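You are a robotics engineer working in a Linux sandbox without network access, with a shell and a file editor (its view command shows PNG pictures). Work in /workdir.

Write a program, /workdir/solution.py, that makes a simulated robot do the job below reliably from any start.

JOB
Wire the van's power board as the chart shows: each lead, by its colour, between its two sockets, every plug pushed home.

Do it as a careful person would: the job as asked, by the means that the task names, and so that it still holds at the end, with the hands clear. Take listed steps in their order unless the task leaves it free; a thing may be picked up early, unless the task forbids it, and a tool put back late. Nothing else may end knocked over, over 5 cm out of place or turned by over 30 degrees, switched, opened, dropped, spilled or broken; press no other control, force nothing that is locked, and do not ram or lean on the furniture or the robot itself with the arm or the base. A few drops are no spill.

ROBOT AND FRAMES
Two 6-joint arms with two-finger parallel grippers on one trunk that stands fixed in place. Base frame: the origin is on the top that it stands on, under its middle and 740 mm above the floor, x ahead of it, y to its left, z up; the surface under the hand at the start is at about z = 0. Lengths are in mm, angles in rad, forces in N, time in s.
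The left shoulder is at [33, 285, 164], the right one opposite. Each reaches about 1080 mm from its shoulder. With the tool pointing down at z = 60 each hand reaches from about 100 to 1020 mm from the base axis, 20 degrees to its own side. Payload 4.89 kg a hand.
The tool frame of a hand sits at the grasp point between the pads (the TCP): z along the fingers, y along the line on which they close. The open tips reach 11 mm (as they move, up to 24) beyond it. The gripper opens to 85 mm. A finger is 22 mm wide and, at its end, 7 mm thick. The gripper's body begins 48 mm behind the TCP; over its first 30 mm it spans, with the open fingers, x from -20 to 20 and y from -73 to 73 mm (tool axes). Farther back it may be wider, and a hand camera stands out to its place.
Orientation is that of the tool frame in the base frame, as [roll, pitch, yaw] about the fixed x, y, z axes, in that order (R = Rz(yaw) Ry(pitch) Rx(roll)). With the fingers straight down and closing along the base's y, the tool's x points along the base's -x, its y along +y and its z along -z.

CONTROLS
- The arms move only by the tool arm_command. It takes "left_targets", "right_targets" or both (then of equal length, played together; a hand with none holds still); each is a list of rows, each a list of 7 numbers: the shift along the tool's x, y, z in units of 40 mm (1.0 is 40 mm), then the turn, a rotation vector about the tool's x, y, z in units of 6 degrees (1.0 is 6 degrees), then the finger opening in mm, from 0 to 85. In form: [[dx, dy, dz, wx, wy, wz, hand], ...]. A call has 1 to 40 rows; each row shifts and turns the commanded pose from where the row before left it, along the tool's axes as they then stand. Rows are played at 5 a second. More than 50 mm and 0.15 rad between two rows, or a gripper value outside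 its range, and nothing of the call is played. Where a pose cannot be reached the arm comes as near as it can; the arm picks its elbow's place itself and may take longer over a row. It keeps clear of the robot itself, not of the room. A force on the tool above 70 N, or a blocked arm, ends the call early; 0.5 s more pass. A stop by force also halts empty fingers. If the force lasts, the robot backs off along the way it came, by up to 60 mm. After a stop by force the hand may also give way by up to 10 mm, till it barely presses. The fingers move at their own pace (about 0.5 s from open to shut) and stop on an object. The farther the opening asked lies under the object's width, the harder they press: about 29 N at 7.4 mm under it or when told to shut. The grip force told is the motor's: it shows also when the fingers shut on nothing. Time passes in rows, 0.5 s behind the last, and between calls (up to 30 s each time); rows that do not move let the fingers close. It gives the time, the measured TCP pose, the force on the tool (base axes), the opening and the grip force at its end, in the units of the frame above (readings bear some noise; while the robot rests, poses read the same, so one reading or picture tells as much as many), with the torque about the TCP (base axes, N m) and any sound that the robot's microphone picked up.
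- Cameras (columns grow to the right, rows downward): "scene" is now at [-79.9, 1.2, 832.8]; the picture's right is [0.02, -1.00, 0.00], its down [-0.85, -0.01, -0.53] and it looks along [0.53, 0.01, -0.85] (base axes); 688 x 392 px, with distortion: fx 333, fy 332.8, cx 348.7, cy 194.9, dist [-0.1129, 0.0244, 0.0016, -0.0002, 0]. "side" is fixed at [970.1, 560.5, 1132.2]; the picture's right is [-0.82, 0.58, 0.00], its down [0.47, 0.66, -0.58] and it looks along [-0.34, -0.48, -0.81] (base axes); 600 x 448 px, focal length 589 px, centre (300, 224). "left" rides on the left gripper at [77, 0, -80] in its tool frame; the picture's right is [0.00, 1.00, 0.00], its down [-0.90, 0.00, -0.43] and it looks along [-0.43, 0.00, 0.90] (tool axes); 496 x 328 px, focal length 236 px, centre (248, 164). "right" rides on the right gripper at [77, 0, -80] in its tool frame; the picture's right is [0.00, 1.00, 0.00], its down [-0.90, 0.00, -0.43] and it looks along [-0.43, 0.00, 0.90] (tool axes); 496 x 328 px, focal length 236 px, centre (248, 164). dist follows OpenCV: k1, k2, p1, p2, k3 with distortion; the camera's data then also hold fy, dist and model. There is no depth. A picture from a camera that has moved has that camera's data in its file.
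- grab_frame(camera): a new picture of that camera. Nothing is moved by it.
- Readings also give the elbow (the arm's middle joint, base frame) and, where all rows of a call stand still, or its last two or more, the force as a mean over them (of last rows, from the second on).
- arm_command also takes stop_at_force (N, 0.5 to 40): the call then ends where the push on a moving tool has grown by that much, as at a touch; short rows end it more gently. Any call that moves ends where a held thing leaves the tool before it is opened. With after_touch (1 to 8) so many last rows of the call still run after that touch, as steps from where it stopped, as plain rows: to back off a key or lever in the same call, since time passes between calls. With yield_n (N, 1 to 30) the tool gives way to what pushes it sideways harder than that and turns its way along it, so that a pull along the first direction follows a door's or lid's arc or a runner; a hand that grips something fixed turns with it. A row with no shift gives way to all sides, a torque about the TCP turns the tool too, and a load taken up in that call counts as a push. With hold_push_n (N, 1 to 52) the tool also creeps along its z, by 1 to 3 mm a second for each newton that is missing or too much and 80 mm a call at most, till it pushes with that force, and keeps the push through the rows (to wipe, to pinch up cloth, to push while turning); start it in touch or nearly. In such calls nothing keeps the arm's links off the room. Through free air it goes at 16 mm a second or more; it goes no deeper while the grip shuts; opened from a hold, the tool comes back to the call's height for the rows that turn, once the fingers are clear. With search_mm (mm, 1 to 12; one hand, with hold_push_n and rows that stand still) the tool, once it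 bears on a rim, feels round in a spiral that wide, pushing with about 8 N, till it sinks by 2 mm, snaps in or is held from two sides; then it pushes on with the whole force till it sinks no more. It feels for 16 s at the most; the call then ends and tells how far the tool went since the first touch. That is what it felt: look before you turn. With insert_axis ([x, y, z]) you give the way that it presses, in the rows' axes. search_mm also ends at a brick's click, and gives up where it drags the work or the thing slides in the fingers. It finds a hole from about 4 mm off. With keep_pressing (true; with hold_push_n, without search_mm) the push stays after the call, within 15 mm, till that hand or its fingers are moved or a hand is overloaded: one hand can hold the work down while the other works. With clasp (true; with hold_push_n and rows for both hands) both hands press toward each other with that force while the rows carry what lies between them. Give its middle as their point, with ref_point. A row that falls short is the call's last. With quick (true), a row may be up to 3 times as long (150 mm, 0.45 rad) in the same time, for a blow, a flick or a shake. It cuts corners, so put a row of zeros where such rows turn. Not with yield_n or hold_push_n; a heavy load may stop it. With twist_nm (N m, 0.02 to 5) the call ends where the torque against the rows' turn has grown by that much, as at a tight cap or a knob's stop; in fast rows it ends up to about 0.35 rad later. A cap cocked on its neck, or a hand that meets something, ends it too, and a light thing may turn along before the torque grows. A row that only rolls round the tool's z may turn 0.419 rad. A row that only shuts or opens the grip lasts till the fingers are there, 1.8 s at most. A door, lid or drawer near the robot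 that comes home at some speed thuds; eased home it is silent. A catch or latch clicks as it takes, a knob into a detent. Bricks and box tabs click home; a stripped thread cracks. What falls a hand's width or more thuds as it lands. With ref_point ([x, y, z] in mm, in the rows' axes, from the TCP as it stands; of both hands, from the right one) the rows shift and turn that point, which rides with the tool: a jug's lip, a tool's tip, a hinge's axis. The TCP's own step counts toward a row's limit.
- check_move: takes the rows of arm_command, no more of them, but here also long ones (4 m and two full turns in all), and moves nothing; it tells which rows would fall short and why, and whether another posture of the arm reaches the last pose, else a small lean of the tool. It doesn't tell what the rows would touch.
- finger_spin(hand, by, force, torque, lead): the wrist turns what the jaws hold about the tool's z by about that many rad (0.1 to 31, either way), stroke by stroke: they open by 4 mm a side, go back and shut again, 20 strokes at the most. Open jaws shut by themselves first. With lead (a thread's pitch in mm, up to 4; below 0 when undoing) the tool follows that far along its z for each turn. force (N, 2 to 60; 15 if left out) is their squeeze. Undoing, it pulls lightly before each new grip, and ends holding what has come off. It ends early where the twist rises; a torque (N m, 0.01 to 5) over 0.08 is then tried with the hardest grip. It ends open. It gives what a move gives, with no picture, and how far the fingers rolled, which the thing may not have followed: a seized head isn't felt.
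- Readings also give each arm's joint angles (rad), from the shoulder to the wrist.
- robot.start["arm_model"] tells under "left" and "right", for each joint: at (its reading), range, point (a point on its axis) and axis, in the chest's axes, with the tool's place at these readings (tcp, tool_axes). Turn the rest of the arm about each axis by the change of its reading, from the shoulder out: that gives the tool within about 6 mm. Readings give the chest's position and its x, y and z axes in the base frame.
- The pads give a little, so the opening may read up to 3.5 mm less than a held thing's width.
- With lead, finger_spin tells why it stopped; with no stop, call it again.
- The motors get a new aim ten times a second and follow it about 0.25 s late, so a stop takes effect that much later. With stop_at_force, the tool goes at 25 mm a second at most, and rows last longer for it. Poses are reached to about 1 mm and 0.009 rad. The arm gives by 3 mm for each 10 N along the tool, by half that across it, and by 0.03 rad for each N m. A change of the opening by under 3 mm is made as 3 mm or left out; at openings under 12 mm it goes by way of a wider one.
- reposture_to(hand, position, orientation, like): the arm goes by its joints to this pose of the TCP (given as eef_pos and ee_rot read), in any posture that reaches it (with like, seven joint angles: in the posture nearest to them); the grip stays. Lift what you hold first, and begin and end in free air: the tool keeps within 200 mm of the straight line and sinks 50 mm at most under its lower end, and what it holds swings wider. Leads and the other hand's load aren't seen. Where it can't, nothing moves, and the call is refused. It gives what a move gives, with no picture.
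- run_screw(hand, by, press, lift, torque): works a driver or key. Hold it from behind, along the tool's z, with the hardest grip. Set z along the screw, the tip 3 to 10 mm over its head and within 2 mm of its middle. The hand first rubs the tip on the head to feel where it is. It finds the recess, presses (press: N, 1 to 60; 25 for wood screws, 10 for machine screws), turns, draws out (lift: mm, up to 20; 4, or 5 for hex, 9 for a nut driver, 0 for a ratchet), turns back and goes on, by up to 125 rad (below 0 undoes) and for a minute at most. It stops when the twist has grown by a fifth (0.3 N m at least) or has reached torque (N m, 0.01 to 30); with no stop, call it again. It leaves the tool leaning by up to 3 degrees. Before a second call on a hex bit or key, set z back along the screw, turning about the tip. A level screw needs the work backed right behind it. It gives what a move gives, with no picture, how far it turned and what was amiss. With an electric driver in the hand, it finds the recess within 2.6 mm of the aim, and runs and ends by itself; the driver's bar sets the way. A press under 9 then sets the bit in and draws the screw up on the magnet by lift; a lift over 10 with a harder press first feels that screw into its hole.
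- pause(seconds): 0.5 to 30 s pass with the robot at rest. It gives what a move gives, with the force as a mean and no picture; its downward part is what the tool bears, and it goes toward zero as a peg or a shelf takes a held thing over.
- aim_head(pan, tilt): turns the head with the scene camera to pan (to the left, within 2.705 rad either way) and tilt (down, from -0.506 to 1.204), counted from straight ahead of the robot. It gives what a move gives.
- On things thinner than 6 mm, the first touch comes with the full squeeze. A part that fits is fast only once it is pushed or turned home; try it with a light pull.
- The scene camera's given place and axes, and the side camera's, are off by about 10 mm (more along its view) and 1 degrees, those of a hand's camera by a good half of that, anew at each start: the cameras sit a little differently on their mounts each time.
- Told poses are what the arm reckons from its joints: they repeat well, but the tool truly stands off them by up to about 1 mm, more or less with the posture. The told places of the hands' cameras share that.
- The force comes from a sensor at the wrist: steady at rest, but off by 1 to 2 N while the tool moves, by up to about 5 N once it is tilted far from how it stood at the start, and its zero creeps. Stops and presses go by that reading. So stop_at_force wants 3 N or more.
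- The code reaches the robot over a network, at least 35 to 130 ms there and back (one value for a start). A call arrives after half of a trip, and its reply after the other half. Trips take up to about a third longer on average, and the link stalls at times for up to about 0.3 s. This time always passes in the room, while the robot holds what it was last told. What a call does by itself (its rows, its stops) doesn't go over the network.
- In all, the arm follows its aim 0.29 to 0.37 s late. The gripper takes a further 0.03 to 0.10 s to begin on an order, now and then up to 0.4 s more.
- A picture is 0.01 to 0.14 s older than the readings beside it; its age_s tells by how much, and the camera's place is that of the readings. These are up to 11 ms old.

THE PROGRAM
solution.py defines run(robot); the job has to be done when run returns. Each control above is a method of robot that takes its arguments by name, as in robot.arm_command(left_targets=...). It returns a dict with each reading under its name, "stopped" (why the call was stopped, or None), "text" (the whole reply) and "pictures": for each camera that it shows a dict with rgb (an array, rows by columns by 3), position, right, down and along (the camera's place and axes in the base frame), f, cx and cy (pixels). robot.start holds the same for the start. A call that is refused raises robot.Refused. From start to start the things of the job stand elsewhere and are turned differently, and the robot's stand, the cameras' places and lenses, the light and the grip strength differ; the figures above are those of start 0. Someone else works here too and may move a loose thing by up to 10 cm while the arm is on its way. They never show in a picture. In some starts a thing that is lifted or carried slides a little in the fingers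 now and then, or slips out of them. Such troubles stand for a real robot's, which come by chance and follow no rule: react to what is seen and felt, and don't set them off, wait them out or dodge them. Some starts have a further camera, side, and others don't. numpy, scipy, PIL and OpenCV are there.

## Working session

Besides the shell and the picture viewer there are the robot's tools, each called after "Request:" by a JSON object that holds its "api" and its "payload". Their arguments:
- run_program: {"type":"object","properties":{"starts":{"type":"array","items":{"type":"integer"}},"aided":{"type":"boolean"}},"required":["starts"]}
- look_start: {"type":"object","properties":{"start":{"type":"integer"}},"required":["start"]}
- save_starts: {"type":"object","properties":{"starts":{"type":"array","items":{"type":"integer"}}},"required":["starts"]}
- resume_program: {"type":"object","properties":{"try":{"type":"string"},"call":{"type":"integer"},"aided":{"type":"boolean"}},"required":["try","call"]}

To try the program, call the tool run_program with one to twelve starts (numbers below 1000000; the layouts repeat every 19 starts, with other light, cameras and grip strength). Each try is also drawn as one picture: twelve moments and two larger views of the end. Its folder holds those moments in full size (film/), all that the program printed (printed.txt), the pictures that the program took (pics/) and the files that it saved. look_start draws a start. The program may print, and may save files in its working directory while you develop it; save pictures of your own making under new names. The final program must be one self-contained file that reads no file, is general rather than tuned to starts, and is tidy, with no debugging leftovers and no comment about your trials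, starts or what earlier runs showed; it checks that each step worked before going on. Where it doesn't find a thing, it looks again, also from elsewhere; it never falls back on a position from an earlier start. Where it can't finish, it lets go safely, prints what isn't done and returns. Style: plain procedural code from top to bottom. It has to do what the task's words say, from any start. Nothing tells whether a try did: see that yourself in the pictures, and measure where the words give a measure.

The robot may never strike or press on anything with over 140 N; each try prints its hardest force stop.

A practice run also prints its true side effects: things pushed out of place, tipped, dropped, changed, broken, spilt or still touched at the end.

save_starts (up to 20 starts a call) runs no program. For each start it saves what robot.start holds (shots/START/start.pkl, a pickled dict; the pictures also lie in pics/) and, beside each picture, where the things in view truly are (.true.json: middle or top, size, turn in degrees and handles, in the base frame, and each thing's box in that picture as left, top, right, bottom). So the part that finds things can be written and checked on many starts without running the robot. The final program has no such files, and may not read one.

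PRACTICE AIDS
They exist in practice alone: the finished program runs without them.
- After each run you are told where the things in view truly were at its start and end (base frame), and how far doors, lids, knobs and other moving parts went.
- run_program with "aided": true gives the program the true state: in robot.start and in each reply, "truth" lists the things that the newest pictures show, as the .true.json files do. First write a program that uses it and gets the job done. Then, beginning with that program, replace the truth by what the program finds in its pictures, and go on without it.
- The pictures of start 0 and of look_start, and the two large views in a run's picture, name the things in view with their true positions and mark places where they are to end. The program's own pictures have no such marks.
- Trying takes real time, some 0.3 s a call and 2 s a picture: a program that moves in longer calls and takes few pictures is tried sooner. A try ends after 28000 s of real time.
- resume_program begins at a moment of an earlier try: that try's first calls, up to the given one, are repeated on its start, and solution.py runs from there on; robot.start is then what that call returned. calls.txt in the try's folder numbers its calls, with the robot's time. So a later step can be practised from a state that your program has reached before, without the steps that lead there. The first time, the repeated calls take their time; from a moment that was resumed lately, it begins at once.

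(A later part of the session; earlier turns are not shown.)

View /workdir/v/a.png

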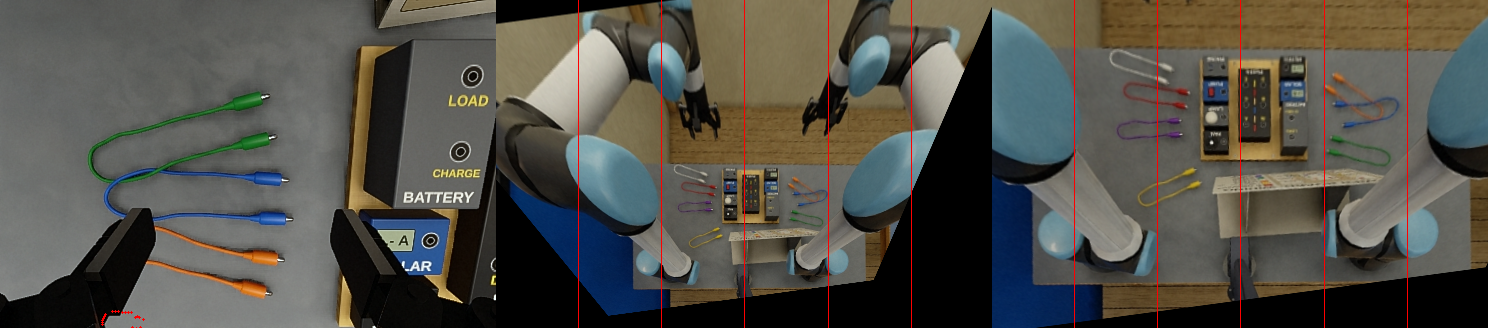

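```bash
cd /workdir && wc -l parts/*.py && cat parts/10_base.py && cat build.sh && cat ed.py
```

```text
  384 parts/10_base.py
  124 parts/20_board.py
   90 parts/30_chart.py
  168 parts/40_plugs.py
  244 parts/50_leads.py
  231 parts/60_insert.py
  108 parts/70_run.py
 1349 total
"""Wire the power board as its chart shows.

One hand lifts a lead by a plug, the other takes the plug that then hangs
free, and each pushes its plug into its socket.  Lengths in mm, angles in rad.
"""
import itertools
from types import SimpleNamespace

import cv2
import numpy as np
from scipy import ndimage
from scipy.optimize import least_squares, linear_sum_assignment
from scipy.spatial.transform import Rotation

HANDS = ("left", "right")
OTHER = {"left": "right", "right": "left"}
SIDE = {"left": 1, "right": -1}
UP = np.array([0.0, 0.0, 1.0])
DEG = np.pi / 180

# The board, from the middle of its fuse box: sockets, and blocks as
# x from, x to, y from, y to, top.
SOCKETS = {
    "LOAD": (-114, -106, 67), "CHARGE": (-56, -106, 67),
    "SOLAR": (36, -97, 40), "METER": (116, -97, 40),
    "IN": (-60, -26, 42), "A": (-60, 26, 42), "B": (0, -26, 42),
    "C": (0, 26, 42), "D": (60, -26, 42), "E": (60, 26, 42),
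    "FAN": (-112, 94, 40), "LAMP": (-36, 94, 40),
    "PUMP": (40, 94, 40), "PHONE": (116, 94, 40),
}
PLATE = (-152, 163, -166, 168, 12)
MODULES = [(-141, -8, -154, -80, 67), (13, 74, -154, -79, 40), (89, 150, -154, -79, 40),
           (-98, 110, -48, 48, 42), (-138, -77, 80, 156, 40), (-62, -1, 80, 156, 40),
           (14, 74, 80, 156, 40), (90, 150, 80, 156, 40)]
BLOCKS = [PLATE, *MODULES, (-58, -22, 112, 148, 58), (22, 50, 122, 144, 48), (-82, 94, -2, 2, 45)]
RING_RADII = (3.75, 8.25)
TABLE_X = (170.0, 695.0)  # from before the robot's stand to the table's front edge

# A plug, along its axis from the middle of its body; the pin points forward.
PLUG_RADIUS, BODY_HALF, PIN_TIP, SLEEVE_END = 7.0, 14.5, 23.5, -24.5
CABLE_LENGTH, CABLE_BEND, CABLE_SPAN = 354.0, 22.0, 300.0
LOOP_REACH = 110.0  # how far to one side of its sockets a wired lead's slack comes down

# The chart's sheet, and the place and scale of the board's plan on it.
CHART_WIDTH, CHART_HEIGHT, CHART_SLOPE = 420.0, 306.0, 60 * DEG
PLAN_MIDDLE, PLAN_SCALE = np.array([-70.75, 146.0, 0.0]), 0.762

# The middle of each colour's range of hues at middling brightness and half its width, in degrees.
HUES = {"red": (-1, 13), "orange": (24, 12), "yellow": (54, 18),
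        "green": (128, 30), "blue": (221, 29), "purple": (281, 29)}
COLOURS = (*HUES, "white")

# A hand's pose is (x, y, z, yaw, tilt): the place of the shut finger tips, the
# bearing of the camera's side of the hand, and how far the fingers point that
# way from straight down.  The fingers always close along a level line.
TIPS = np.array([0.0, 0.0, 24.0])
LENS = np.array([77.0, 0.0, -80.0])
LENS_TILT = 25.4 * DEG
OPEN_PADS = ((75, 20), (175, 130))  # corners of where they show, in pixels to either side and down from the middle
PICK_TILT = 60 * DEG
PLUG_TILT = PICK_TILT - 90 * DEG
CARRY_HEIGHT = 260.0  # clears the arches of plugged cables
HAND_BALLS = np.array([  # x, y, z in the tool frame, and radius
    (0, 0, -5, 16), (0, 30, -35, 18), (0, -30, -35, 18), (0, 45, -62, 22), (0, -45, -62, 22),
    (0, 0, -65, 24), (0, 0, -120, 42), (0, 0, -160, 44), (0, 0, -200, 44), (0, 0, -245, 50),
    (-44, 12, -97, 16), (-44, -12, -97, 16), (80, 10, -97, 20), (80, -10, -97, 20)], float)


class Trouble(Exception):
    """A step did not work."""


class Missed(Trouble):
    """The fingers shut on no plug."""


# ---------------------------------------------------------------- geometry

def unit(v):
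    return np.asarray(v, float) / np.linalg.norm(v, axis=-1, keepdims=True)


def level(bearing):
    return np.array([np.cos(bearing), np.sin(bearing), 0.0])


def bearing_of(v):
    return np.arctan2(v[1], v[0])


def wrap(angle):
    return (angle + np.pi) % (2 * np.pi) - np.pi


def turned(yaw):
    return Rotation.from_rotvec(yaw * UP).as_matrix()


def tool_axes(yaw, tilt):
    x = np.cos(tilt) * level(yaw) + np.sin(tilt) * UP
    z = np.sin(tilt) * level(yaw) - np.cos(tilt) * UP
    return np.column_stack([x, level(yaw - np.pi / 2), z])


def tool_frame(pose):
    axes = tool_axes(pose[3], pose[4])
    return pose[:3] - axes @ TIPS, axes


def pose_with(tool_point, place, yaw, tilt):
    """The pose that brings a point of the tool frame to a place."""
    return np.r_[place + tool_axes(yaw, tilt) @ (TIPS - tool_point), yaw, tilt]


def viewing_pose(target, distance, yaw, tilt):
    """The pose that shows a target in the part of the picture that the fingers leave free."""
    sight = tool_axes(yaw, tilt - LENS_TILT + 10 * DEG)[:, 2]
    return pose_with(LENS, target - distance * sight, yaw, tilt)


def shifted(pose, shift):
    return pose + np.r_[shift, 0, 0]


def on_board(job, points):
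    return job.board[:3] + np.asarray(points, float) @ turned(job.board[3]).T


def grip_point(grip, along):
    """A point on a held plug's axis, in the tool frame."""
    return grip.centre + along * np.array([np.cos(grip.angle), 0, np.sin(grip.angle)])


def held_point(job, hand, pose, along):
    tcp, axes = tool_frame(pose)
    return tcp + axes @ grip_point(job.held[hand], along)


def plugged_ends(job):
    return [name for name, colour in job.plugged.items() if colour == job.colour]


def chart_axes(chart):
    """Right, up the slope and out of the sheet, for a chart at (x, y, yaw) of its foot."""
    slope = np.sin(CHART_SLOPE) * UP - np.cos(CHART_SLOPE) * level(chart[2])
    right = level(chart[2] + np.pi / 2)
    return np.column_stack([right, slope, np.cross(right, slope)])


# ---------------------------------------------------------------- reach and clearance

def arm_posture(job, hand, pose):
    """The six joint angles for a pose and balls that fill the arm, or None out of reach."""
    upper, fore, offset, wrist_link, tool_length = 425.0, 392.0, 134.0, 100.0, 242.0
    side, base = SIDE[hand], job.base[hand]
    tcp, axes = tool_frame(pose)
    wrist = tcp - tool_length * axes[:, 2]
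    radius = np.hypot(*(wrist - base)[:2])
    if radius < 1.5 * offset:
        return None
    pan = bearing_of(wrist - base) + side * np.arcsin(offset / radius)
    ahead, inward = level(pan), level(pan - side * np.pi / 2)
    link = unit(side * np.cross(inward, axes[:, 2]))
    knuckle = wrist - wrist_link * link
    out, high = (knuckle - base) @ ahead, knuckle[2] - base[2]
    cosine = (out ** 2 + high ** 2 - upper ** 2 - fore ** 2) / (2 * upper * fore)
    if abs(cosine) > 0.97:
        return None
    bend = np.arccos(cosine)
    lift = np.arctan2(out, high) - np.arctan2(fore * np.sin(bend), upper + fore * cosine)
    joints = np.array([-side * pan, lift, bend, lift + bend + np.arctan2(link[2], link @ ahead),
                       np.arccos(inward @ axes[:, 2]),
                       side * np.arctan2(-link @ axes[:, 1], -link @ axes[:, 0])])
    low, top = job.limits[hand].T
    if np.any(joints < low + 0.08) or np.any(joints > top - 0.08) or np.sin(joints[4]) < 0.3:
        return None
    elbow = base + upper * (np.sin(lift) * ahead + np.cos(lift) * UP)
    links = [(base + 138 * inward, elbow + 138 * inward, 40, 43),
             (elbow + 150 * inward, elbow, 4, 64),
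             (elbow + 7 * inward, knuckle - 127 * inward, 12, 44),
             (knuckle - 140 * inward, knuckle, 4, 48), (knuckle - 20 * link, wrist, 4, 48)]
    rows = [np.c_[np.linspace(a, b, n), np.full(n, r)] for a, b, n, r in links]
    balls = np.vstack(rows + [np.c_[tcp + HAND_BALLS[:, :3] @ axes.T, HAND_BALLS[:, 3]]])
    return SimpleNamespace(joints=joints, centres=balls[:, :3], radii=balls[:, 3], forearm=rows[2][:, :3])


def box_distance(points, low, high):
    return np.linalg.norm(points - np.clip(points, low, high), axis=-1)


def board_distance(job, points):
    local = (points - job.board[:3]) @ turned(job.board[3])
    return np.min([box_distance(local, (x0, y0, -50), (x1, y1, top))
                   for x0, x1, y0, y1, top in BLOCKS], axis=0)


def chart_distance(job, points):
    local = (points - np.r_[job.chart[:2], 0]) @ chart_axes(job.chart)
    half = CHART_WIDTH / 2 + job.chart_doubt
    return box_distance(local, (-half, 0, -4), (half, CHART_HEIGHT, 0))


def clearance(job, poses):
    """The room to spare round the arms in these poses; below 0 they come too near something."""
    room, arms = [], []
    for hand, pose in poses.items():
        posture = arm_posture(job, hand, pose)
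        if posture is None:
            return -1000.0
        centres, radii = posture.centres, posture.radii
        arms.append((centres, radii))
        room.append(chart_distance(job, centres) - radii - 3)
        room.append(chart_distance(job, posture.forearm) - 108)
        room.append(centres[:, 2] - radii)
        if job.board is not None:
            room.append(board_distance(job, centres) - radii)
        for name in job.plugged:
            foot = on_board(job, SOCKETS[name])
            between_fingers = np.linalg.norm(foot[:2] - pose[:2]) < 12
            if not between_fingers:
                room.append(box_distance(centres, foot, foot + 30 * UP) - radii - PLUG_RADIUS)
    if len(arms) == 2:
        (a, a_radii), (b, b_radii) = arms
        room.append(np.linalg.norm(a[:, None] - b, axis=2) - a_radii[:, None] - b_radii - 30)
    return min(r.min() for r in room)


def slack(job, poses):
    """How much farther the plugs of the lead in hand could part before its cable is taut."""
    ends = [held_point(job, hand, poses[hand], -40) for hand in job.held]
    ends += [on_board(job, SOCKETS[name]) + 55 * UP for name in plugged_ends(job)]
    return CABLE_SPAN - (np.linalg.norm(ends[0] - ends[1]) if len(ends) == 2 else 0)


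# ---------------------------------------------------------------- moving

def measured_frame(job, hand):
    return (np.array(job.reading[hand + "_eef_pos"], float),
            Rotation.from_euler("xyz", job.reading[hand + "_ee_rot"]).as_matrix())


def unwound(job, hand, pose):
    """The pose with its yaw counted so that the wrist never turns through its end stop."""
    posture = arm_posture(job, hand, pose)
    near = np.pi if posture is None else np.pi + SIDE[hand] * (posture.joints[5] - posture.joints[0])
    return np.r_[pose[:3], near + wrap(pose[3] - near), pose[4]]


def adopt_measured_pose(job, hand):
    tcp, axes = job.aim[hand] = measured_frame(job, hand)
    yaw = bearing_of(axes[:, 1]) + np.pi / 2
    tilt = np.arctan2(axes[:, 2] @ level(yaw), -axes[2, 2])
    job.pose[hand] = unwound(job, hand, np.r_[tcp + axes @ TIPS, yaw, tilt])


def true_up(job, hand):
    """Reckon further moves from where a hand that rests in free air is measured to be."""
    job.aim[hand] = measured_frame(job, hand)[0], job.aim[hand][1]


def steps_between(job, start, goals, step, eased=False):
    """Poses of both hands, about a step apart, on the straight way to the goals."""
    start = {h: unwound(job, h, start[h]) for h in HANDS}
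    change = {h: unwound(job, h, goals.get(h, start[h])) - start[h] for h in HANDS}
    length = max(max(np.linalg.norm(c[:3]) / step, np.hypot(c[3], c[4]) / 0.13)
                 for c in change.values())
    count = max(1, int(np.ceil(length * (1.5 if eased else 1))))
    shares = np.arange(1, count + 1) / count
    if eased:
        shares = shares ** 2 * (3 - 2 * shares)
    return [{h: start[h] + s * change[h] for h in HANDS} for s in shares]


def way_is_clear(job, stations):
    here = dict(job.pose)
    least_room, least_slack = min(0, clearance(job, here) - 2), min(0, slack(job, here) - 2)
    for goals in stations:
        steps = steps_between(job, here, goals, 25)
        if any(slack(job, poses) < least_slack or clearance(job, poses) < least_room
               for poses in reversed(steps)):
            return False
        here = steps[-1]
    return True


def play(job, steps, hands, **options):
    """Send poses to the arms as rows; give the reason if that was stopped."""
    for first in range(0, len(steps), 40):
        rows = {hand + "_targets": [] for hand in hands}
        for poses, hand in itertools.product(steps[first:first + 40], hands):
            (tcp, axes), aim = job.aim[hand], tool_frame(poses[hand])
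            turn = Rotation.from_matrix(axes.T @ aim[1]).as_rotvec()
            row = np.r_[(aim[0] - tcp) @ axes / 40, turn / (6 * DEG), job.opening[hand]]
            rows[hand + "_targets"].append(row.tolist())
            job.aim[hand], job.pose[hand] = aim, poses[hand]
        before, job.reading = job.reading, job.robot.arm_command(**rows, **options)
        if "snap" in job.reading["text"]:
            job.before_snap = before
        stopped = job.reading["stopped"]
        short = any(np.linalg.norm(measured_frame(job, h)[0] - job.aim[h][0]) > 15 for h in hands)
        if stopped or short:
            for hand in hands:
                adopt_measured_pose(job, hand)
            return stopped or "the arm fell short"
    return None


def move(job, *stations, step=40, eased=False, **options):
    """Move straight through stations, each a dict of poses by hand."""
    steps = [dict(job.pose)]
    for goals in stations:
        steps += steps_between(job, steps[-1], goals, step, eased)
    hands = [h for h in HANDS if any(h in goals for goals in stations)]
    return play(job, steps[1:], hands, **options)


def raised(pose, height=CARRY_HEIGHT):
    return shifted(pose, max(0, height - pose[2]) * UP)


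def possible_ways(job, goals):
    """Lists of stations that lead to the goals, over the top unless these are near; plain ones first."""
    if not job.plugged or all(np.linalg.norm((p - job.pose[h])[:2]) < 90 for h, p in goals.items()):
        yield [goals]
    for height in (CARRY_HEIGHT, 150):
        rise, over = ({h: raised(poses[h], height) for h in goals} for poses in (job.pose, goals))
        yield [rise, over, goals]
        for back, lean in itertools.product((0, 80, 160, -80), (1, 0)):
            yield [rise, *({h: p * (1, 1, 1, 1, lean) - (back, 0, 0, 0, 0) for h, p in poses.items()}
                           for poses in (rise, over)), over, goals]
        yield [rise, {h: rest_pose(job, h) for h in goals}, over, goals]
    random = np.random.default_rng(0)
    for _ in range(60):
        detour = {h: (unwound(job, h, p) + job.pose[h]) / 2 + random.normal(0, (90, 90, 60, 0.6, 0.4))
                  for h, p in goals.items()}
        yield [rise, {h: raised(p, 150) for h, p in detour.items()}, over, goals]


def find_way(job, goals):
    if clearance(job, goals) < 0 or clearance(job, {**job.pose, **goals}) < min(0, clearance(job, job.pose)):
        return None
    return next((way for way in possible_ways(job, goals) if way_is_clear(job, way)), None)


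def travel(job, goals, **options):
    if all(np.allclose(unwound(job, h, pose), job.pose[h]) for h, pose in goals.items()):
        return
    way = find_way(job, goals)
    if way is None:
        raise Trouble("no clear way for the arms")
    stopped = move(job, *way, **options)
    if stopped:
        raise Trouble(stopped)


def set_fingers(job, hand, opening):
    job.opening[hand] = opening
    play(job, [dict(job.pose)], [hand])
    return job.reading[hand + "_gripper_width"]


def rest_pose(job, hand):
    return np.r_[job.base[hand][:2] + (440, -SIDE[hand] * 40), 280, np.pi, 0]


def new_job(robot):
    """Everything that is known about the robot and the work, filled in as it goes on."""
    start = robot.start
    job = SimpleNamespace(
        robot=robot, reading=start, pose={}, aim={}, base={}, limits={},
        opening={h: 85.0 for h in HANDS}, mount={h: np.zeros(6) for h in HANDS},
        balance={h: np.ones(3) for h in HANDS},
        board=None, chart=np.array([300.0, 0.0, 0.0]), chart_doubt=100.0,
        random=np.random.default_rng(0), wiring=None, overviews=[],
        colour=None, plugged={}, loose=set(), held={}, before_snap=None,
        retries={name: 0 for name in SOCKETS})
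    for hand in HANDS:
        model = start["arm_model"][hand]
        job.base[hand] = np.add(model["point"][0], start["chest position"])
        job.limits[hand] = np.delete(np.array(model["range"]), 2, axis=0)
        adopt_measured_pose(job, hand)
    return job


#!/bin/sh
cd /workdir
if [ "$1" = final ]; then cat parts/*.py > solution.py; else cat parts/*.py dev.py $1 > solution.py; fi
python -m py_compile solution.py
import re,glob
def _f(k): return glob.glob(f'/workdir/parts/{k}*.py')[0] if isinstance(k,int) else k
def sub(f,a,b):
    f=_f(f); s=open(f).read(); assert s.count(a)==1,(f,a,s.count(a)); open(f,'w').write(s.replace(a,b))
def fn(f,name,new):
    f=_f(f); s=open(f).read(); m=re.search(r'^def '+name+r'\(.*?(?=^def |^# -----|\Z)',s,re.S|re.M); assert m,name
    open(f,'w').write(s[:m.start()]+(new.strip('\n')+'\n\n\n' if new else '')+s[m.end():])
```

```bash
cd /workdir && cat parts/20_board.py parts/30_chart.py
```

```text
# ---------------------------------------------------------------- pictures

def view_of(picture, mount):
    """A picture with its camera's place, corrected by how the camera sits on its mount."""
    axes = np.column_stack([picture["right"], picture["down"], picture["along"]])
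    return SimpleNamespace(
        picture=picture, rgb=picture["rgb"], f=picture["f"],
        centre=np.array([picture["cx"], picture["cy"]]) - 0.5,
        position=picture["position"] + axes @ mount[:3],
        axes=axes @ Rotation.from_rotvec(mount[3:]).as_matrix())


def look(job, hand):
    picture = job.robot.grab_frame(camera=hand)["pictures"][hand]
    return view_of({**picture, "rgb": np.float32(picture["rgb"] * job.balance[hand])}, job.mount[hand])


def look_from(job, hand, poses):
    """A view from the first of the poses that the hand can get to, or None."""
    for pose in poses:
        if find_way(job, {hand: pose}):
            travel(job, {hand: pose})
            return look(job, hand)
    return None


def project(view, points):
    local = (points - view.position) @ view.axes
    return local[..., :2] / np.maximum(local[..., 2:], 1) * view.f + view.centre


def sample(image, pixels):
    """The image's values at a two-dimensional array of pixel places."""
    return cv2.remap(image, np.clip(pixels, -9, 9999).astype(np.float32), None, cv2.INTER_LINEAR)


def level_grid(middle, half_x, half_y, step):
    xs, ys = (np.arange(-half, half + step / 2, step) for half in (half_x, half_y))
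    return middle + np.stack(np.meshgrid(xs, ys, [0.0], indexing="ij"), -1)[:, :, 0]


def peak(scores):
    return np.unravel_index(np.argmax(scores), scores.shape)


# ---------------------------------------------------------------- the board

def ring_scores(view, middle, half_x, half_y, step):
    """How much each place of a level grid looks like a socket's two rings."""
    radius = np.linalg.norm(level_grid(0, 10, 10, step), axis=2)
    blur = max(0.7, 0.8 * np.linalg.norm(middle - view.position) / view.f)
    rings = sum(np.exp(-((radius - r) / blur) ** 2) for r in RING_RADII).astype(np.float32)
    grid = level_grid(middle, half_x + 10, half_y + 10, step)
    flat = sample(view.rgb.min(axis=2).astype(np.float32), project(view, grid))
    rings -= rings.mean()
    variance = cv2.blur(flat ** 2, rings.shape) - cv2.blur(flat, rings.shape) ** 2
    scores = cv2.filter2D(flat, -1, rings / (rings.std() * rings.size)) / np.sqrt(variance + 30)
    rim = len(rings) // 2
    return scores[rim:-rim, rim:-rim]


def board_in(view):
    """The rough (x, y, z, yaw) of the board from the pattern of its sockets, or None."""
    low = np.array([s for s in SOCKETS.values() if s[2] < 50], float)
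    middle = np.array([500.0, 0.0, low[:, 2].mean()])
    scores = cv2.dilate(ring_scores(view, middle, 400, 600, 1.0), np.ones((5, 5)))
    scores = cv2.GaussianBlur(np.maximum(scores, 0) ** 2, (0, 0), 1)[::2, ::2]
    places = level_grid(middle * (1, 1, 0), 400, 600, 2.0)
    best, board = 0.2, None
    for yaw in np.arange(-60, 60, 1.5) * DEG:
        shifts = np.rint((low @ turned(yaw).T)[:, :2] / 2).astype(int)
        total = sum(np.roll(scores, -shift, axis=(0, 1)) for shift in shifts) / len(low)
        if total.max() > best:
            best, board = total.max(), np.r_[places[peak(total)], yaw]
    return board


def rings_in(job, view, reach):
    """The sockets that show within reach of where they should be, as (name, pixel)."""
    step, slack = 0.25, 12
    places = {name: on_board(job, socket) for name, socket in SOCKETS.items()}
    scores = {name: ring_scores(view, place, reach, reach, step) for name, place in places.items()}
    together = sum(np.maximum(s, 0) ** 3 for s in scores.values())
    row, column = peak(cv2.GaussianBlur(together, (0, 0), 4))
    window = np.s_[max(row - slack, 0):row + slack, max(column - slack, 0):column + slack]
    offsets = level_grid(0, reach, reach, step)[window]
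    return [(name, project(view, places[name] + offsets[peak(s[window])]))
            for name, s in scores.items() if s[window].max() > 0.55]


def fit_board_and_mounts(job, pictures):
    """Fit the board's place and both cameras' mounts to the sockets in (hand, picture) pairs.

    Each picture gets a small shift of its own, for the arm's error in that posture.
    """
    def misfit(values, seen):
        job.board, job.mount = values[:4], dict(zip(HANDS, values[4:16].reshape(2, 6)))
        errors = [values[2:3] / 5, values[4:16] / np.tile([40, 40, 60, 0.07, 0.07, 0.07], 2), values[16:] / 5]
        for (hand, picture), rings, shift in zip(pictures, seen, values[16:].reshape(-1, 3)):
            if rings:
                places = on_board(job, [SOCKETS[name] for name, _ in rings]) + shift
                pixels = project(view_of(picture, job.mount[hand]), places)
                errors.append((pixels - [pixel for _, pixel in rings]).ravel())
        return np.concatenate(errors)

    for reach in (30, 10, 4):
        seen = [rings_in(job, view_of(p, job.mount[hand]), reach) for hand, p in pictures]
        guess = np.r_[job.board, job.mount["left"], job.mount["right"], np.zeros(3 * len(pictures))]
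        fit = least_squares(misfit, guess, args=(seen,), loss="soft_l1", f_scale=0.5, x_scale="jac")
        errors = misfit(fit.x, seen)
    good = [hand for (hand, _), rings in zip(pictures, seen) if len(rings) >= 6]
    return all(good.count(hand) >= 3 for hand in HANDS) and np.median(np.abs(errors)) < 0.4


def balance_colours(job, pictures):
    """Take out each camera's colour cast, going by the grey table beside the board."""
    table = on_board(job, np.vstack([level_grid(np.array([0, y, 0]), 150, 30, 5.0) for y in (-215, 215)]))
    for hand in HANDS:
        views = [view_of(picture, job.mount[hand]) for h, picture in pictures if h == hand]
        greys = np.vstack([sample(view.rgb, project(view, table)) for view in views])
        grey = np.median(greys[greys.min(axis=2) > 50], axis=0)
        job.balance[hand] = np.clip(grey.mean() / grey, 0.8, 1.25)


# ---------------------------------------------------------------- the chart

def on_chart(chart, board_points):
    """Where the chart's plan shows points of the board."""
    x, y = board_points[..., 0], board_points[..., 1]
    on_sheet = PLAN_MIDDLE + PLAN_SCALE * np.stack([y, -x, 0 * x], -1)
    return np.r_[chart[:2], 0] + on_sheet @ chart_axes(chart).T


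def chart_in(view):
    """The (x, y, yaw) of the chart's foot from the pale boxes of its plan, or None."""
    plan = level_grid(np.array([5.0, 0.0, 0.0]), 168, 178, 11.0).reshape(-1, 3)
    inside = [box_distance(plan, (x0, y0, 0), (x1, y1, 0)) == 0
              for x0, x1, y0, y1, _ in [PLATE, *MODULES]]
    pale = (~inside[0] | np.any(inside[1:], axis=0)).astype(float)
    paleness = np.clip(view.rgb[..., 2] / (view.rgb[..., 0] + 30), 0.2, 0.9)
    chart = np.array([280.0, 0.0, 0.0])
    for spread, counts, blur in (((90, 250, 0.3), (16, 84, 13), 2.5),
                                 ((16, 10, 0.08), (17, 11, 17), 1.0)):
        image, best = cv2.GaussianBlur(paleness, (0, 0), blur), -1.0
        xs, ys, yaws = (np.linspace(c - s, c + s, n) for c, s, n in zip(chart, spread, counts))
        for x, yaw in itertools.product(xs, yaws):
            points = on_chart(np.array([x, 0, yaw]), plan) + ys[:, None, None] * level(np.pi / 2)
            values = sample(image, project(view, points))
            match = values @ (pale - pale.mean()) / (values.std(axis=1) + 1e-3)
            if match.max() > best:
                best, chart = match.max(), np.array([x, ys[match.argmax()], yaw])
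    return chart if best > 0.45 * pale.std() * pale.size else None


def wiring_in(view, chart):
    """The two sockets of each colour from the dots on the chart's plan, or None."""
    rgb = cv2.GaussianBlur(view.rgb, (0, 0), 0.8)
    boxes = np.vstack([level_grid(np.array([x0 + x1, y0 + y1, 0]) / 2, 24, 30, 6.0)
                       for x0, x1, y0, y1, _ in MODULES])
    paper = np.median(sample(rgb, project(view, on_chart(chart, boxes))), axis=(0, 1))
    dots = np.array(list(SOCKETS.values())) + level_grid(0, 10, 10, 2.0).reshape(-1, 1, 3)
    inks = cv2.cvtColor(sample(rgb, project(view, on_chart(chart, dots))) / paper, cv2.COLOR_RGB2HSV)
    hue, saturation, _ = inks[np.argmax(inks[..., 1].sum(axis=1))].T
    misfit = np.repeat([np.abs(wrap((middle - hue) * DEG)) + (saturation < 0.2)
                        for middle, _ in HUES.values()] + [1.5 * saturation], 2, axis=0)
    ends, sockets = linear_sum_assignment(misfit)
    pairs = np.array(list(SOCKETS))[sockets].reshape(-1, 2).tolist()
    return dict(zip(COLOURS, pairs)) if misfit[ends, sockets].max() < 25 * DEG else None


def find_board(job):
    for hand, y in itertools.product(HANDS, (20, 150)):
        travel(job, {h: rest_pose(job, h) for h in HANDS})
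        target = np.array([490, SIDE[hand] * y, 40])
        view = look_from(job, hand, [viewing_pose(target, 380, np.pi, 15 * DEG)])
        job.board = board_in(view) if view else None
        if job.board is not None:
            return [(hand, view.picture)]
    raise Trouble("the board was not found")


def read_chart(job):
    for distance, hand in itertools.product((400, 360), HANDS):
        travel(job, {OTHER[hand]: rest_pose(job, OTHER[hand])})
        target = np.array([210, job.chart[1], 130])
        view = look_from(job, hand, [viewing_pose(target, distance, np.pi + SIDE[hand] * turn * DEG,
                                                  55 * DEG) for turn in (15, 25, 35)])
        chart = chart_in(view) if view else None
        if chart is not None:
            job.chart, job.wiring = chart, wiring_in(view, chart)
            if job.wiring:
                job.chart_doubt = 0.0
                return
    raise Trouble("the chart could not be read")


def survey(job):
    """Find the board, calibrate both hand cameras on it and read the chart."""
    pictures = find_board(job)
    for distance in (270, 230, 300):
        for hand in HANDS:
            travel(job, {OTHER[hand]: rest_pose(job, OTHER[hand])})
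            target = on_board(job, (0, 0, 40))
            for turn, tilts in ((90, (45, 35, 25)), (0, (5, -5)), (-90, (-15, -5))):
                view = look_from(job, hand, [
                    viewing_pose(target, distance, np.pi + SIDE[hand] * turn * DEG, tilt * DEG)
                    for tilt in tilts])
                pictures += [(hand, view.picture)] if view else []
        if fit_board_and_mounts(job, pictures):
            balance_colours(job, pictures)
            return read_chart(job)
    raise Trouble("the sockets could not be measured")
```

```bash
cd /workdir && cat parts/40_plugs.py parts/50_leads.py
```

```text
# ---------------------------------------------------------------- finding plugs

def tint_map(rgb, colour):
    """How well each pixel agrees with a lead's colour, which light makes paler and yellower: 0 to 1."""
    hue, saturation, value = cv2.split(cv2.cvtColor(cv2.GaussianBlur(rgb, (0, 0), 0.6), cv2.COLOR_RGB2HSV))
    if colour == "white":
        return np.clip((0.4 - saturation) / 0.15, 0, 1) * np.clip((value - 15) / 30, 0, 1)
    middle, width = HUES[colour]
    off = np.abs((hue - 0.09 * (value - 150) - middle + 180) % 360 - 180)
    least = np.interp(value, (130, 240), (0.45 if middle < 90 else 0.3, 0.13))
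    return np.float32(np.clip(4 - 3.5 * off / width, 0, 1) * np.clip((saturation - least) / 0.15, 0, 1)
                      * np.clip((value - 8) / 16, 0, 1))


def plug_outline(view, centres, axes, grow):
    """Pixels round the outlines of plugs, grown by so many pixels."""
    flank = [(along, PLUG_RADIUS, 0) for along in np.linspace(-12, 12, 7)]
    sleeve = [(-20, 3.7, 0), (-23, 3.1, 0), (-28, 1.8, 0)]
    front = [(BODY_HALF, 6.2, angle) for angle in (0.7, 1.05, 1.4)]
    back = [(-BODY_HALF, 6.2, -angle) for angle in (0.45, 0.65)]
    along, radius, angle = np.array(flank + sleeve + front + back).T
    sight = centres - view.position
    grow = (grow * (sight @ view.axes[:, 2]) / view.f)[:, None]
    along = along + grow * np.sign(angle)
    radius = np.maximum(radius + grow * (angle == 0), 0)
    across = unit(np.cross(axes, sight))
    bulge = np.cross(across, axes) * -np.sign(np.sum(axes * sight, axis=1))[:, None]
    spine = (centres[:, None] + along[..., None] * axes[:, None]
             + (radius * np.sin(angle))[..., None] * bulge[:, None])
    half = (radius * np.cos(angle))[..., None] * across[:, None]
    return project(view, np.concatenate([spine + half, spine - half], axis=1))


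def plug_layers(views, colour):
    """For each view an image of two colour channels, brightness and the lead's tint."""
    layers = []
    for view in views:
        red, green, blue = cv2.split(np.log(cv2.GaussianBlur(view.rgb + np.float32(25), (0, 0), 0.6)))
        layers.append(np.dstack([red - green, green - blue, (red + green + blue) / 3,
                                 tint_map(view.rgb, colour)]))
    return layers


def plug_scores(views, layers, centres, axes, reach):
    """For each view and plug: how much of its outline is an edge with the right colour inside."""
    scores = []
    for view, layer in zip(views, layers):
        core, inner, outer = (sample(layer, plug_outline(view, centres, axes, grow))
                              for grow in (-reach - 1, -reach, reach))
        edge = np.linalg.norm((inner - outer)[..., :3], axis=2)
        uneven = np.linalg.norm(core[..., :2] - core[..., :2].mean(axis=1, keepdims=True), axis=2)
        right = core[..., 3] / (1 + uneven ** 2)
        scores.append(np.mean(right * edge / (edge + 0.2), axis=1))
    return np.array(scores)


def refine_plug(views, layers, centre, axis, freedom):
    """Fit a plug's outline by a shrinking random search, within the span of the rows of freedom."""
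    random = np.random.default_rng(0)
    for size in np.geomspace(2.5, 0.25, 12):
        noise = random.normal(size=(2, 200, len(freedom))) @ freedom
        centres, axes = centre + size * noise[0], unit(axis + 0.06 * size * noise[1])
        scores = plug_scores(views, layers, centres, axes, np.clip(size, 0.9, 2.0))
        best = np.argsort(scores.sum(axis=0))[-12:]
        centre, axis = centres[best].mean(axis=0), unit(axes[best].mean(axis=0))
    scores = plug_scores(views, layers, centre[None], axis[None], 1.3)[:, 0]
    return SimpleNamespace(centre=centre, axis=axis, scores=scores, score=scores.mean())


def tinted(views, layers, places):
    """Those of the places that have the lead's colour in all views."""
    for view, layer in zip(views, layers):
        pixels = project(view, places).T[::-1]
        places = places[ndimage.map_coordinates(cv2.blur(layer[..., 3], (5, 5)), pixels, order=1) > 0.5]
    return places


def search_plugs(views, layers, centres, axes, freedom, count):
    """Up to count plugs near the given centres and axes, the best first."""
    if not len(centres):
        return []
    scores = np.hstack([
        [plug_scores(views, layers, part, np.tile(axis, (len(part), 1)), 2.0).sum(axis=0) for axis in axes]
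        for part in np.array_split(centres, len(centres) // 2000 + 1)])
    plugs = []
    while len(plugs) < count and scores.max() > 0:
        which, where = peak(scores)
        plugs.append(refine_plug(views, layers, centres[where], axes[which], freedom))
        scores[:, np.linalg.norm(centres - centres[where], axis=1) < 13] = 0
    return sorted(plugs, key=lambda plug: -plug.score)


def bright_spots(view):
    """Pixels of things as narrow as a plug that are paler than what lies round them."""
    grey = cv2.GaussianBlur(view.rgb.min(axis=2).astype(np.float32), (0, 0), 0.8)
    width = int(24 * view.f / view.position[2]) | 1
    round_about = cv2.morphologyEx(grey, cv2.MORPH_OPEN, np.ones((width, width)))
    return grey > 1.06 * round_about + 10


def on_open_table(job, view, places):
    """Those of the places that are on the table, with no finger, board or chart before them."""
    aside, down = (project(view, places) - view.centre).T
    places = places[(box_distance(np.c_[np.abs(aside), down], *OPEN_PADS) > 0)
                    & (places[:, 0] > TABLE_X[0]) & (places[:, 0] < TABLE_X[1])]
    for height in np.r_[0:70:10, 70:view.position[2]:20]:
        sight = view.position - places
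        points = places + sight * height / sight[:, 2:]
        places = places[(board_distance(job, points) > PLUG_RADIUS) & (chart_distance(job, points) > 12)]
    return places


def lying_plugs(job, view, colour, middle, reach, least=0.55):
    """Plugs of a colour that lie flat on the table within reach of a place."""
    centres = level_grid(np.r_[middle[:2], PLUG_RADIUS], reach, reach, 2.5).reshape(-1, 3)
    if colour == "white":
        solid = ndimage.binary_erosion(bright_spots(view), iterations=2)
        centres = centres[ndimage.map_coordinates(solid, project(view, centres).T[::-1], order=0)]
    axes = [level(bearing) for bearing in np.arange(0, 360, 12) * DEG]
    layers = plug_layers([view], colour)
    centres = on_open_table(job, view, tinted([view], layers, centres))
    plugs = search_plugs([view], layers, centres, axes, np.eye(3)[:2], 4)
    return [plug for plug in plugs if plug.score > max(least, plugs[0].score - 0.1)]


def clutter(view, plug):
    """The share of the fingers' room beside a lying plug that leads take up."""
    room = np.vstack([level_grid(np.array([0, side, -3]), 16, 4, 1.0) for side in (-16, 16)])
    pixels = project(view, plug.centre + room @ turned(bearing_of(plug.axis)).T)
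    grey = sample(view.rgb.min(axis=2), pixels)
    tints = [sample(tint_map(view.rgb, colour), pixels) for colour in HUES]
    return np.max([grey > 1.2 * np.median(grey) + 10, *tints], axis=0).mean()


def hanging_plug(views, colour, middle, reach=70):
    """The plug of a colour that all views show hanging at one place near a middle, or None."""
    layer = level_grid(middle, reach, reach, 3.0).reshape(-1, 3)
    centres = np.vstack([layer + height * UP for height in np.arange(-reach / 2, reach, 3.0)])
    layers = plug_layers(views, colour)
    leans = [-UP, *(unit(0.4 * level(bearing) - UP) for bearing in np.arange(0, 360, 60) * DEG)]
    plugs = search_plugs(views, layers, tinted(views, layers, centres), leans, np.eye(3), 3)
    return next((plug for plug in plugs if plug.scores.min() > 0.35), None)


def held_plug(job, hand, views):
    """The plug in a hand, from the views of that hand and of the other one, or None."""
    (tcp, axes), grip = measured_frame(job, hand), job.held[hand]
    layers = plug_layers(views, job.colour)
    side = np.sign((views[1].position - tcp) @ axes[:, 1])
    finger = np.array(list(itertools.product((-13, 13), (6 * side, 16 * side), (-50, 26))))
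    hidden = np.zeros(layers[1].shape[:2], np.float32)
    cv2.fillConvexPoly(hidden, cv2.convexHull(np.int32(project(views[1], tcp + finger @ axes.T))), 1)
    may_be_plug = np.maximum(hidden, layers[1][..., 3])
    layers[1][hidden > 0, 3] = 0
    leans = [axes @ level(grip.angle + lean)[[0, 2, 1]] for lean in np.arange(-36, 37, 6) * DEG]
    plugs = []
    for reach, count in ((3, 1), (15, 3)):
        centres = tcp + (grip.centre + level_grid(0, reach, reach, 1.5).reshape(-1, 3)[:, (0, 2, 1)]) @ axes.T
        plugs += search_plugs(views, layers, centres, leans, (axes * (1, 0.15, 1)).T, count)
    expected = tcp + axes @ grip.centre
    for plug in sorted(plugs, key=lambda plug: 0.005 * np.linalg.norm(plug.centre - expected) - plug.score):
        spine = plug.centre + np.linspace(-BODY_HALF, BODY_HALF, 12)[None, :, None] * plug.axis
        gripped = np.sum(box_distance((spine - tcp) @ axes, (-11, -2.5, -14), (11, 2.5, TIPS[2])) == 0) > 1
        if gripped and plug.score > 0.2 and sample(may_be_plug, project(views[1], spine)).mean() > 0.7:
            return plug
    return None


# ---------------------------------------------------------------- picking a lead up

def grip_on(job, hand, plug):
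    """How a plug lies in the plane of a hand's fingers."""
    tcp, axes = measured_frame(job, hand)
    x, _, z = plug.axis @ axes
    return SimpleNamespace(centre=(plug.centre - tcp) @ axes * (1, 0, 1),
                           angle=np.pi / 2 - np.arctan2(x, z), misses=0)


def grasp(job, hand, pose, plug):
    """Go straight to a pose and take the plug there, or else nudge aside what is in the way."""
    before, opening = job.pose[hand], job.opening[hand]
    true_up(job, hand)
    touched = move(job, {hand: pose}, step=10, stop_at_force=10)
    blocked = np.linalg.norm((job.pose[hand] - pose)[:3]) > 3
    if touched and not blocked:
        move(job, {hand: shifted(job.pose[hand], unit((before - pose)[:3]))})
    if blocked or not 11.5 < set_fingers(job, hand, 0) < 15.2:
        set_fingers(job, hand, opening + 18)
        move(job, {hand: before}, step=10)
        raise Trouble("the fingers met something") if blocked else Missed("the fingers missed the plug")
    job.held[hand] = grip_on(job, hand, plug)


def check_grips(job):
    lost = [hand for hand in job.held if job.reading[hand + "_gripper_width"] < 2]
    for hand in lost:
        del job.held[hand]
    if lost:
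        raise Trouble("a plug slipped out of the fingers")


def lift_clear(job, hand):
    """Rise to carrying height, stepping aside wherever a cable holds the hand back."""
    for swing in (np.pi, np.pi / 2, -np.pi / 2, 0):
        low = job.pose[hand]
        if low[2] > CARRY_HEIGHT - 1 or not move(job, {hand: raised(low)}, step=10, stop_at_force=6):
            return
        eased = raised(low, job.pose[hand][2] - 30)
        move(job, {hand: eased}, step=10)
        aside = {hand: shifted(eased, 50 * level(eased[3] + swing))}
        if way_is_clear(job, [aside]):
            move(job, aside, step=10, stop_at_force=6)
    raise Trouble("the hand is caught in a cable")


def nearer_first(job, place):
    return HANDS if place[1] > job.board[1] else HANDS[::-1]


def make_room_for(job, hand, place):
    """Park the other hand, farther off if this one is to work on its side of the table."""
    other = OTHER[hand]
    spots = [shifted(rest_pose(job, other), (-back, SIDE[other] * out, up))
             for back, out, up in ((0, 0, 0), (130, 130, 120), (170, 80, 160), (170, 30, 200))]
    if abs(spots[0][1] - place[1]) < 200:
        spots = spots[1:] + spots[:1]
    travel(job, {other: next((spot for spot in spots if find_way(job, {other: spot})), job.pose[other])})


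def look_down(job, target, distance):
    """A view of a place on the table from above, or None."""
    for hand in nearer_first(job, target):
        make_room_for(job, hand, target)
        job.opening[hand] = 85
        view = look_from(job, hand, [
            viewing_pose(target, distance, np.pi + SIDE[hand] * turn * DEG, tilt * DEG)
            for tilt, turn in itertools.product((15, 0, 30, -15), (90, 60, 120, 30, 0, -45, -90))])
        if view:
            return view
    return None


def survey_table(job, outs):
    views = [look_down(job, on_board(job, (x, side * out, 0)), 260)
             for side, out, x in itertools.product((1, -1), outs, (-80, 90))]
    job.overviews = [view for view in views if view]


def find_lead(job):
    """The plugs of the lead on the table, from a fresh close view, each with its clutter."""
    for outs in ((), (280,), (220, 400)):
        if outs:
            survey_table(job, outs)
        seen = [plug for view in job.overviews
                for plug in lying_plugs(job, view, job.colour, view.position, 260)]
        for rough in sorted(seen, key=lambda plug: -plug.score)[:2 if outs else 1]:
            view = look_down(job, rough.centre, 190)
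            plugs = lying_plugs(job, view, job.colour, rough.centre, 130) if view else []
            for plug in plugs:
                plug.clutter = clutter(view, plug)
            if plugs:
                return plugs
    raise Trouble("the lead was not found")


def picking_pose(plug, turn, angle):
    """The pose that takes a lying plug at an angle to the tool's x; from pi on, from the pin's side."""
    flip = np.pi * (angle > np.pi / 2)
    tilt = angle - flip
    return np.r_[plug.centre[:2], 1 + 11 * abs(np.sin(tilt)), bearing_of(plug.axis) + turn + flip, tilt]


def plan_pick(job, plugs):
    """The best way to pick one of the plugs: (hand, plug, turn off its axis, angle)."""
    options = []
    for hand, plug, turn, (rank, angle) in itertools.product(
            HANDS, plugs, np.array([0, 10, -10, 25, -25]) * DEG,
            enumerate(np.array([60, 30, 0, -20, 180, 210, 225]) * DEG)):
        pose = picking_pose(plug, turn, angle)
        if all(clearance(job, {hand: raised(pose, height)}) > 1 for height in (0, 100, CARRY_HEIGHT)):
            far = hand != nearer_first(job, plug.centre)[0]
            cost = rank + 7 * far + 15 * abs(turn) + 100 * plug.clutter + job.random.random()
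            options.append((cost, (hand, plug, turn, angle)))
    if not options:
        raise Trouble("the plugs are out of reach")
    return min(options, key=lambda option: option[0])[1]


def pick_up(job):
    hand, plug, turn, angle = plan_pick(job, find_lead(job))
    make_room_for(job, hand, plug.centre)
    job.opening[hand] = 85
    travel(job, {hand: shifted(picking_pose(plug, turn, angle), 30 * UP)})
    plugs = lying_plugs(job, look(job, hand), job.colour, plug.centre, 8, least=0.3)
    if not plugs or plugs[0].axis @ plug.axis < 0.97:
        raise Trouble("the plug is no longer where it was")
    pose = picking_pose(plugs[0], turn, angle)
    set_fingers(job, hand, (24 if plug.clutter < 0.05 else 19) + 20 * abs(turn))
    move(job, {hand: shifted(pose, 22 * UP)})
    grasp(job, hand, pose, plugs[0])


# ---------------------------------------------------------------- taking the second plug

def holding_pose(job, holder, spot, yaw):
    """The holder's pose that lets the free plug hang at a spot."""
    grip = job.held[holder]
    rise = np.arcsin(np.sin(grip.angle - PLUG_TILT))
    arch = rise + np.pi / 2
    ahead = -SLEEVE_END * np.cos(rise) + CABLE_BEND * (1 - np.cos(arch))
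    ahead *= 1 if grip.angle < 120 * DEG else -1
    drop = CABLE_LENGTH + CABLE_BEND * (np.sin(arch) - arch) - SLEEVE_END * (1 - np.sin(rise))
    return pose_with(grip.centre, spot + ahead * level(yaw) + drop * UP, yaw, PLUG_TILT)


def facing_pose(place, yaw, back, above=0):
    return np.r_[place + back * level(yaw) + above * UP, yaw, PLUG_TILT]


def side_looks(spot, yaw):
    return [facing_pose(spot, yaw + swing * DEG, 70, 55) for swing in (-30, 30)]


def plan_hang(job, holder):
    """A spot beside the board where both hands can work: (spot, holder's pose, taker's yaw)."""
    taker, near = OTHER[holder], SIDE[nearer_first(job, job.pose[holder])[0]]
    for side, out, height, turn, x in itertools.product(
            (near, -near), (250, 210), (210, 170, 130), np.array([90, 65, 40]) * DEG, (0, -50, 50)):
        spot, yaw = on_board(job, (x, side * out, height)), np.pi - SIDE[taker] * max(turn, 70 * DEG)
        top = holding_pose(job, holder, spot, np.pi - SIDE[holder] * turn)
        if all(clearance(job, {holder: top, taker: pose}) > 6
               for pose in [facing_pose(spot, yaw, -20), *side_looks(spot, yaw)]):
            return spot, top, yaw
    raise Trouble("there is no room to hand the lead over")


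def hoist(job, holder, top):
    """Raise the lead off its place before carrying it to the pose where it is to hang."""
    make_room_for(job, holder, job.pose[holder])
    here = job.pose[holder]
    for share, angles in itertools.product((0, 0.5, 1), (here[3:], (here[3], 0), top[3:])):
        high = {holder: np.r_[here[:2] + share * (top - here)[:2], top[2], angles]}
        if way_is_clear(job, [high]):
            move(job, high, step=35, eased=True)
            break
    check_grips(job)
    travel(job, {holder: top}, step=35, eased=True)
    check_grips(job)


def carry_side_by_side(job):
    for x, turn in itertools.product((0, -40), (80, 60, 40)):
        goals = {hand: np.r_[on_board(job, (x, SIDE[hand] * 100, 340)),
                             np.pi - SIDE[hand] * turn * DEG, PLUG_TILT] for hand in HANDS}
        if way_is_clear(job, [goals]):
            move(job, goals, step=30)
            break
    check_grips(job)


def backed(pose):
    return shifted(pose, 25 * level(pose[3]))


def taking_pose(job, taker, plug, yaw):
    """The pose that takes a hanging plug, which may lean, at the best angle for plugging it in."""
    options = []
    for swing, tilt in itertools.product(np.arange(-30, 31, 15) * DEG, np.arange(-63, -20, 3) * DEG):
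        pose = np.r_[plug.centre, yaw + swing, tilt]
        if all(clearance(job, {**job.pose, taker: p}) > 1 for p in (pose, backed(pose))):
            x, y, z = plug.axis @ tool_frame(pose)[1]
            options.append((abs(np.arctan2(z, x) - PICK_TILT) + 0.3 * abs(y) + 0.15 * abs(swing), pose))
    if not options:
        raise Trouble("the hanging plug is out of reach")
    return min(options, key=lambda option: option[0])[1]


def take_free_plug(job):
    """Lift the lead till its free plug hangs, and take that with the other hand."""
    holder, = job.held
    taker = OTHER[holder]
    spot, top, yaw = plan_hang(job, holder)
    if np.linalg.norm((top - job.pose[holder])[:3]) > 5:
        hoist(job, holder, top)
    job.opening[taker] = 85
    views = [view for view in (look_from(job, taker, [pose]) for pose in side_looks(spot, yaw)) if view]
    check_grips(job)
    plug = hanging_plug(views, job.colour, spot) if len(views) > 1 else None
    if plug is None:
        raise Trouble("the hanging plug was not found")
    job.opening[taker] = 44
    travel(job, {taker: backed(taking_pose(job, taker, plug, yaw))})
    views.append(look(job, taker))
    plug = refine_plug(views, plug_layers(views, job.colour), plug.centre, plug.axis, np.eye(3))
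    if plug.scores.min() < 0.35:
        raise Trouble("the hanging plug has moved")
    grasp(job, taker, np.r_[plug.centre, job.pose[taker][3:]], plug)
    carry_side_by_side(job)


def let_hang(job, hand):
    """Let go of one plug so that it hangs from the other hand, to be taken anew."""
    carry_side_by_side(job)
    spot, top, yaw = plan_hang(job, OTHER[hand])
    above = 25 + 50 * (1 - np.sin(job.held[hand].angle - PLUG_TILT))
    travel(job, {OTHER[hand]: top, hand: facing_pose(spot, yaw, 25, above)}, step=30)
    check_grips(job)
    del job.held[hand]
    set_fingers(job, hand, 85)
    move(job, {hand: facing_pose(spot, yaw, 80, above + 20)}, step=20)
```

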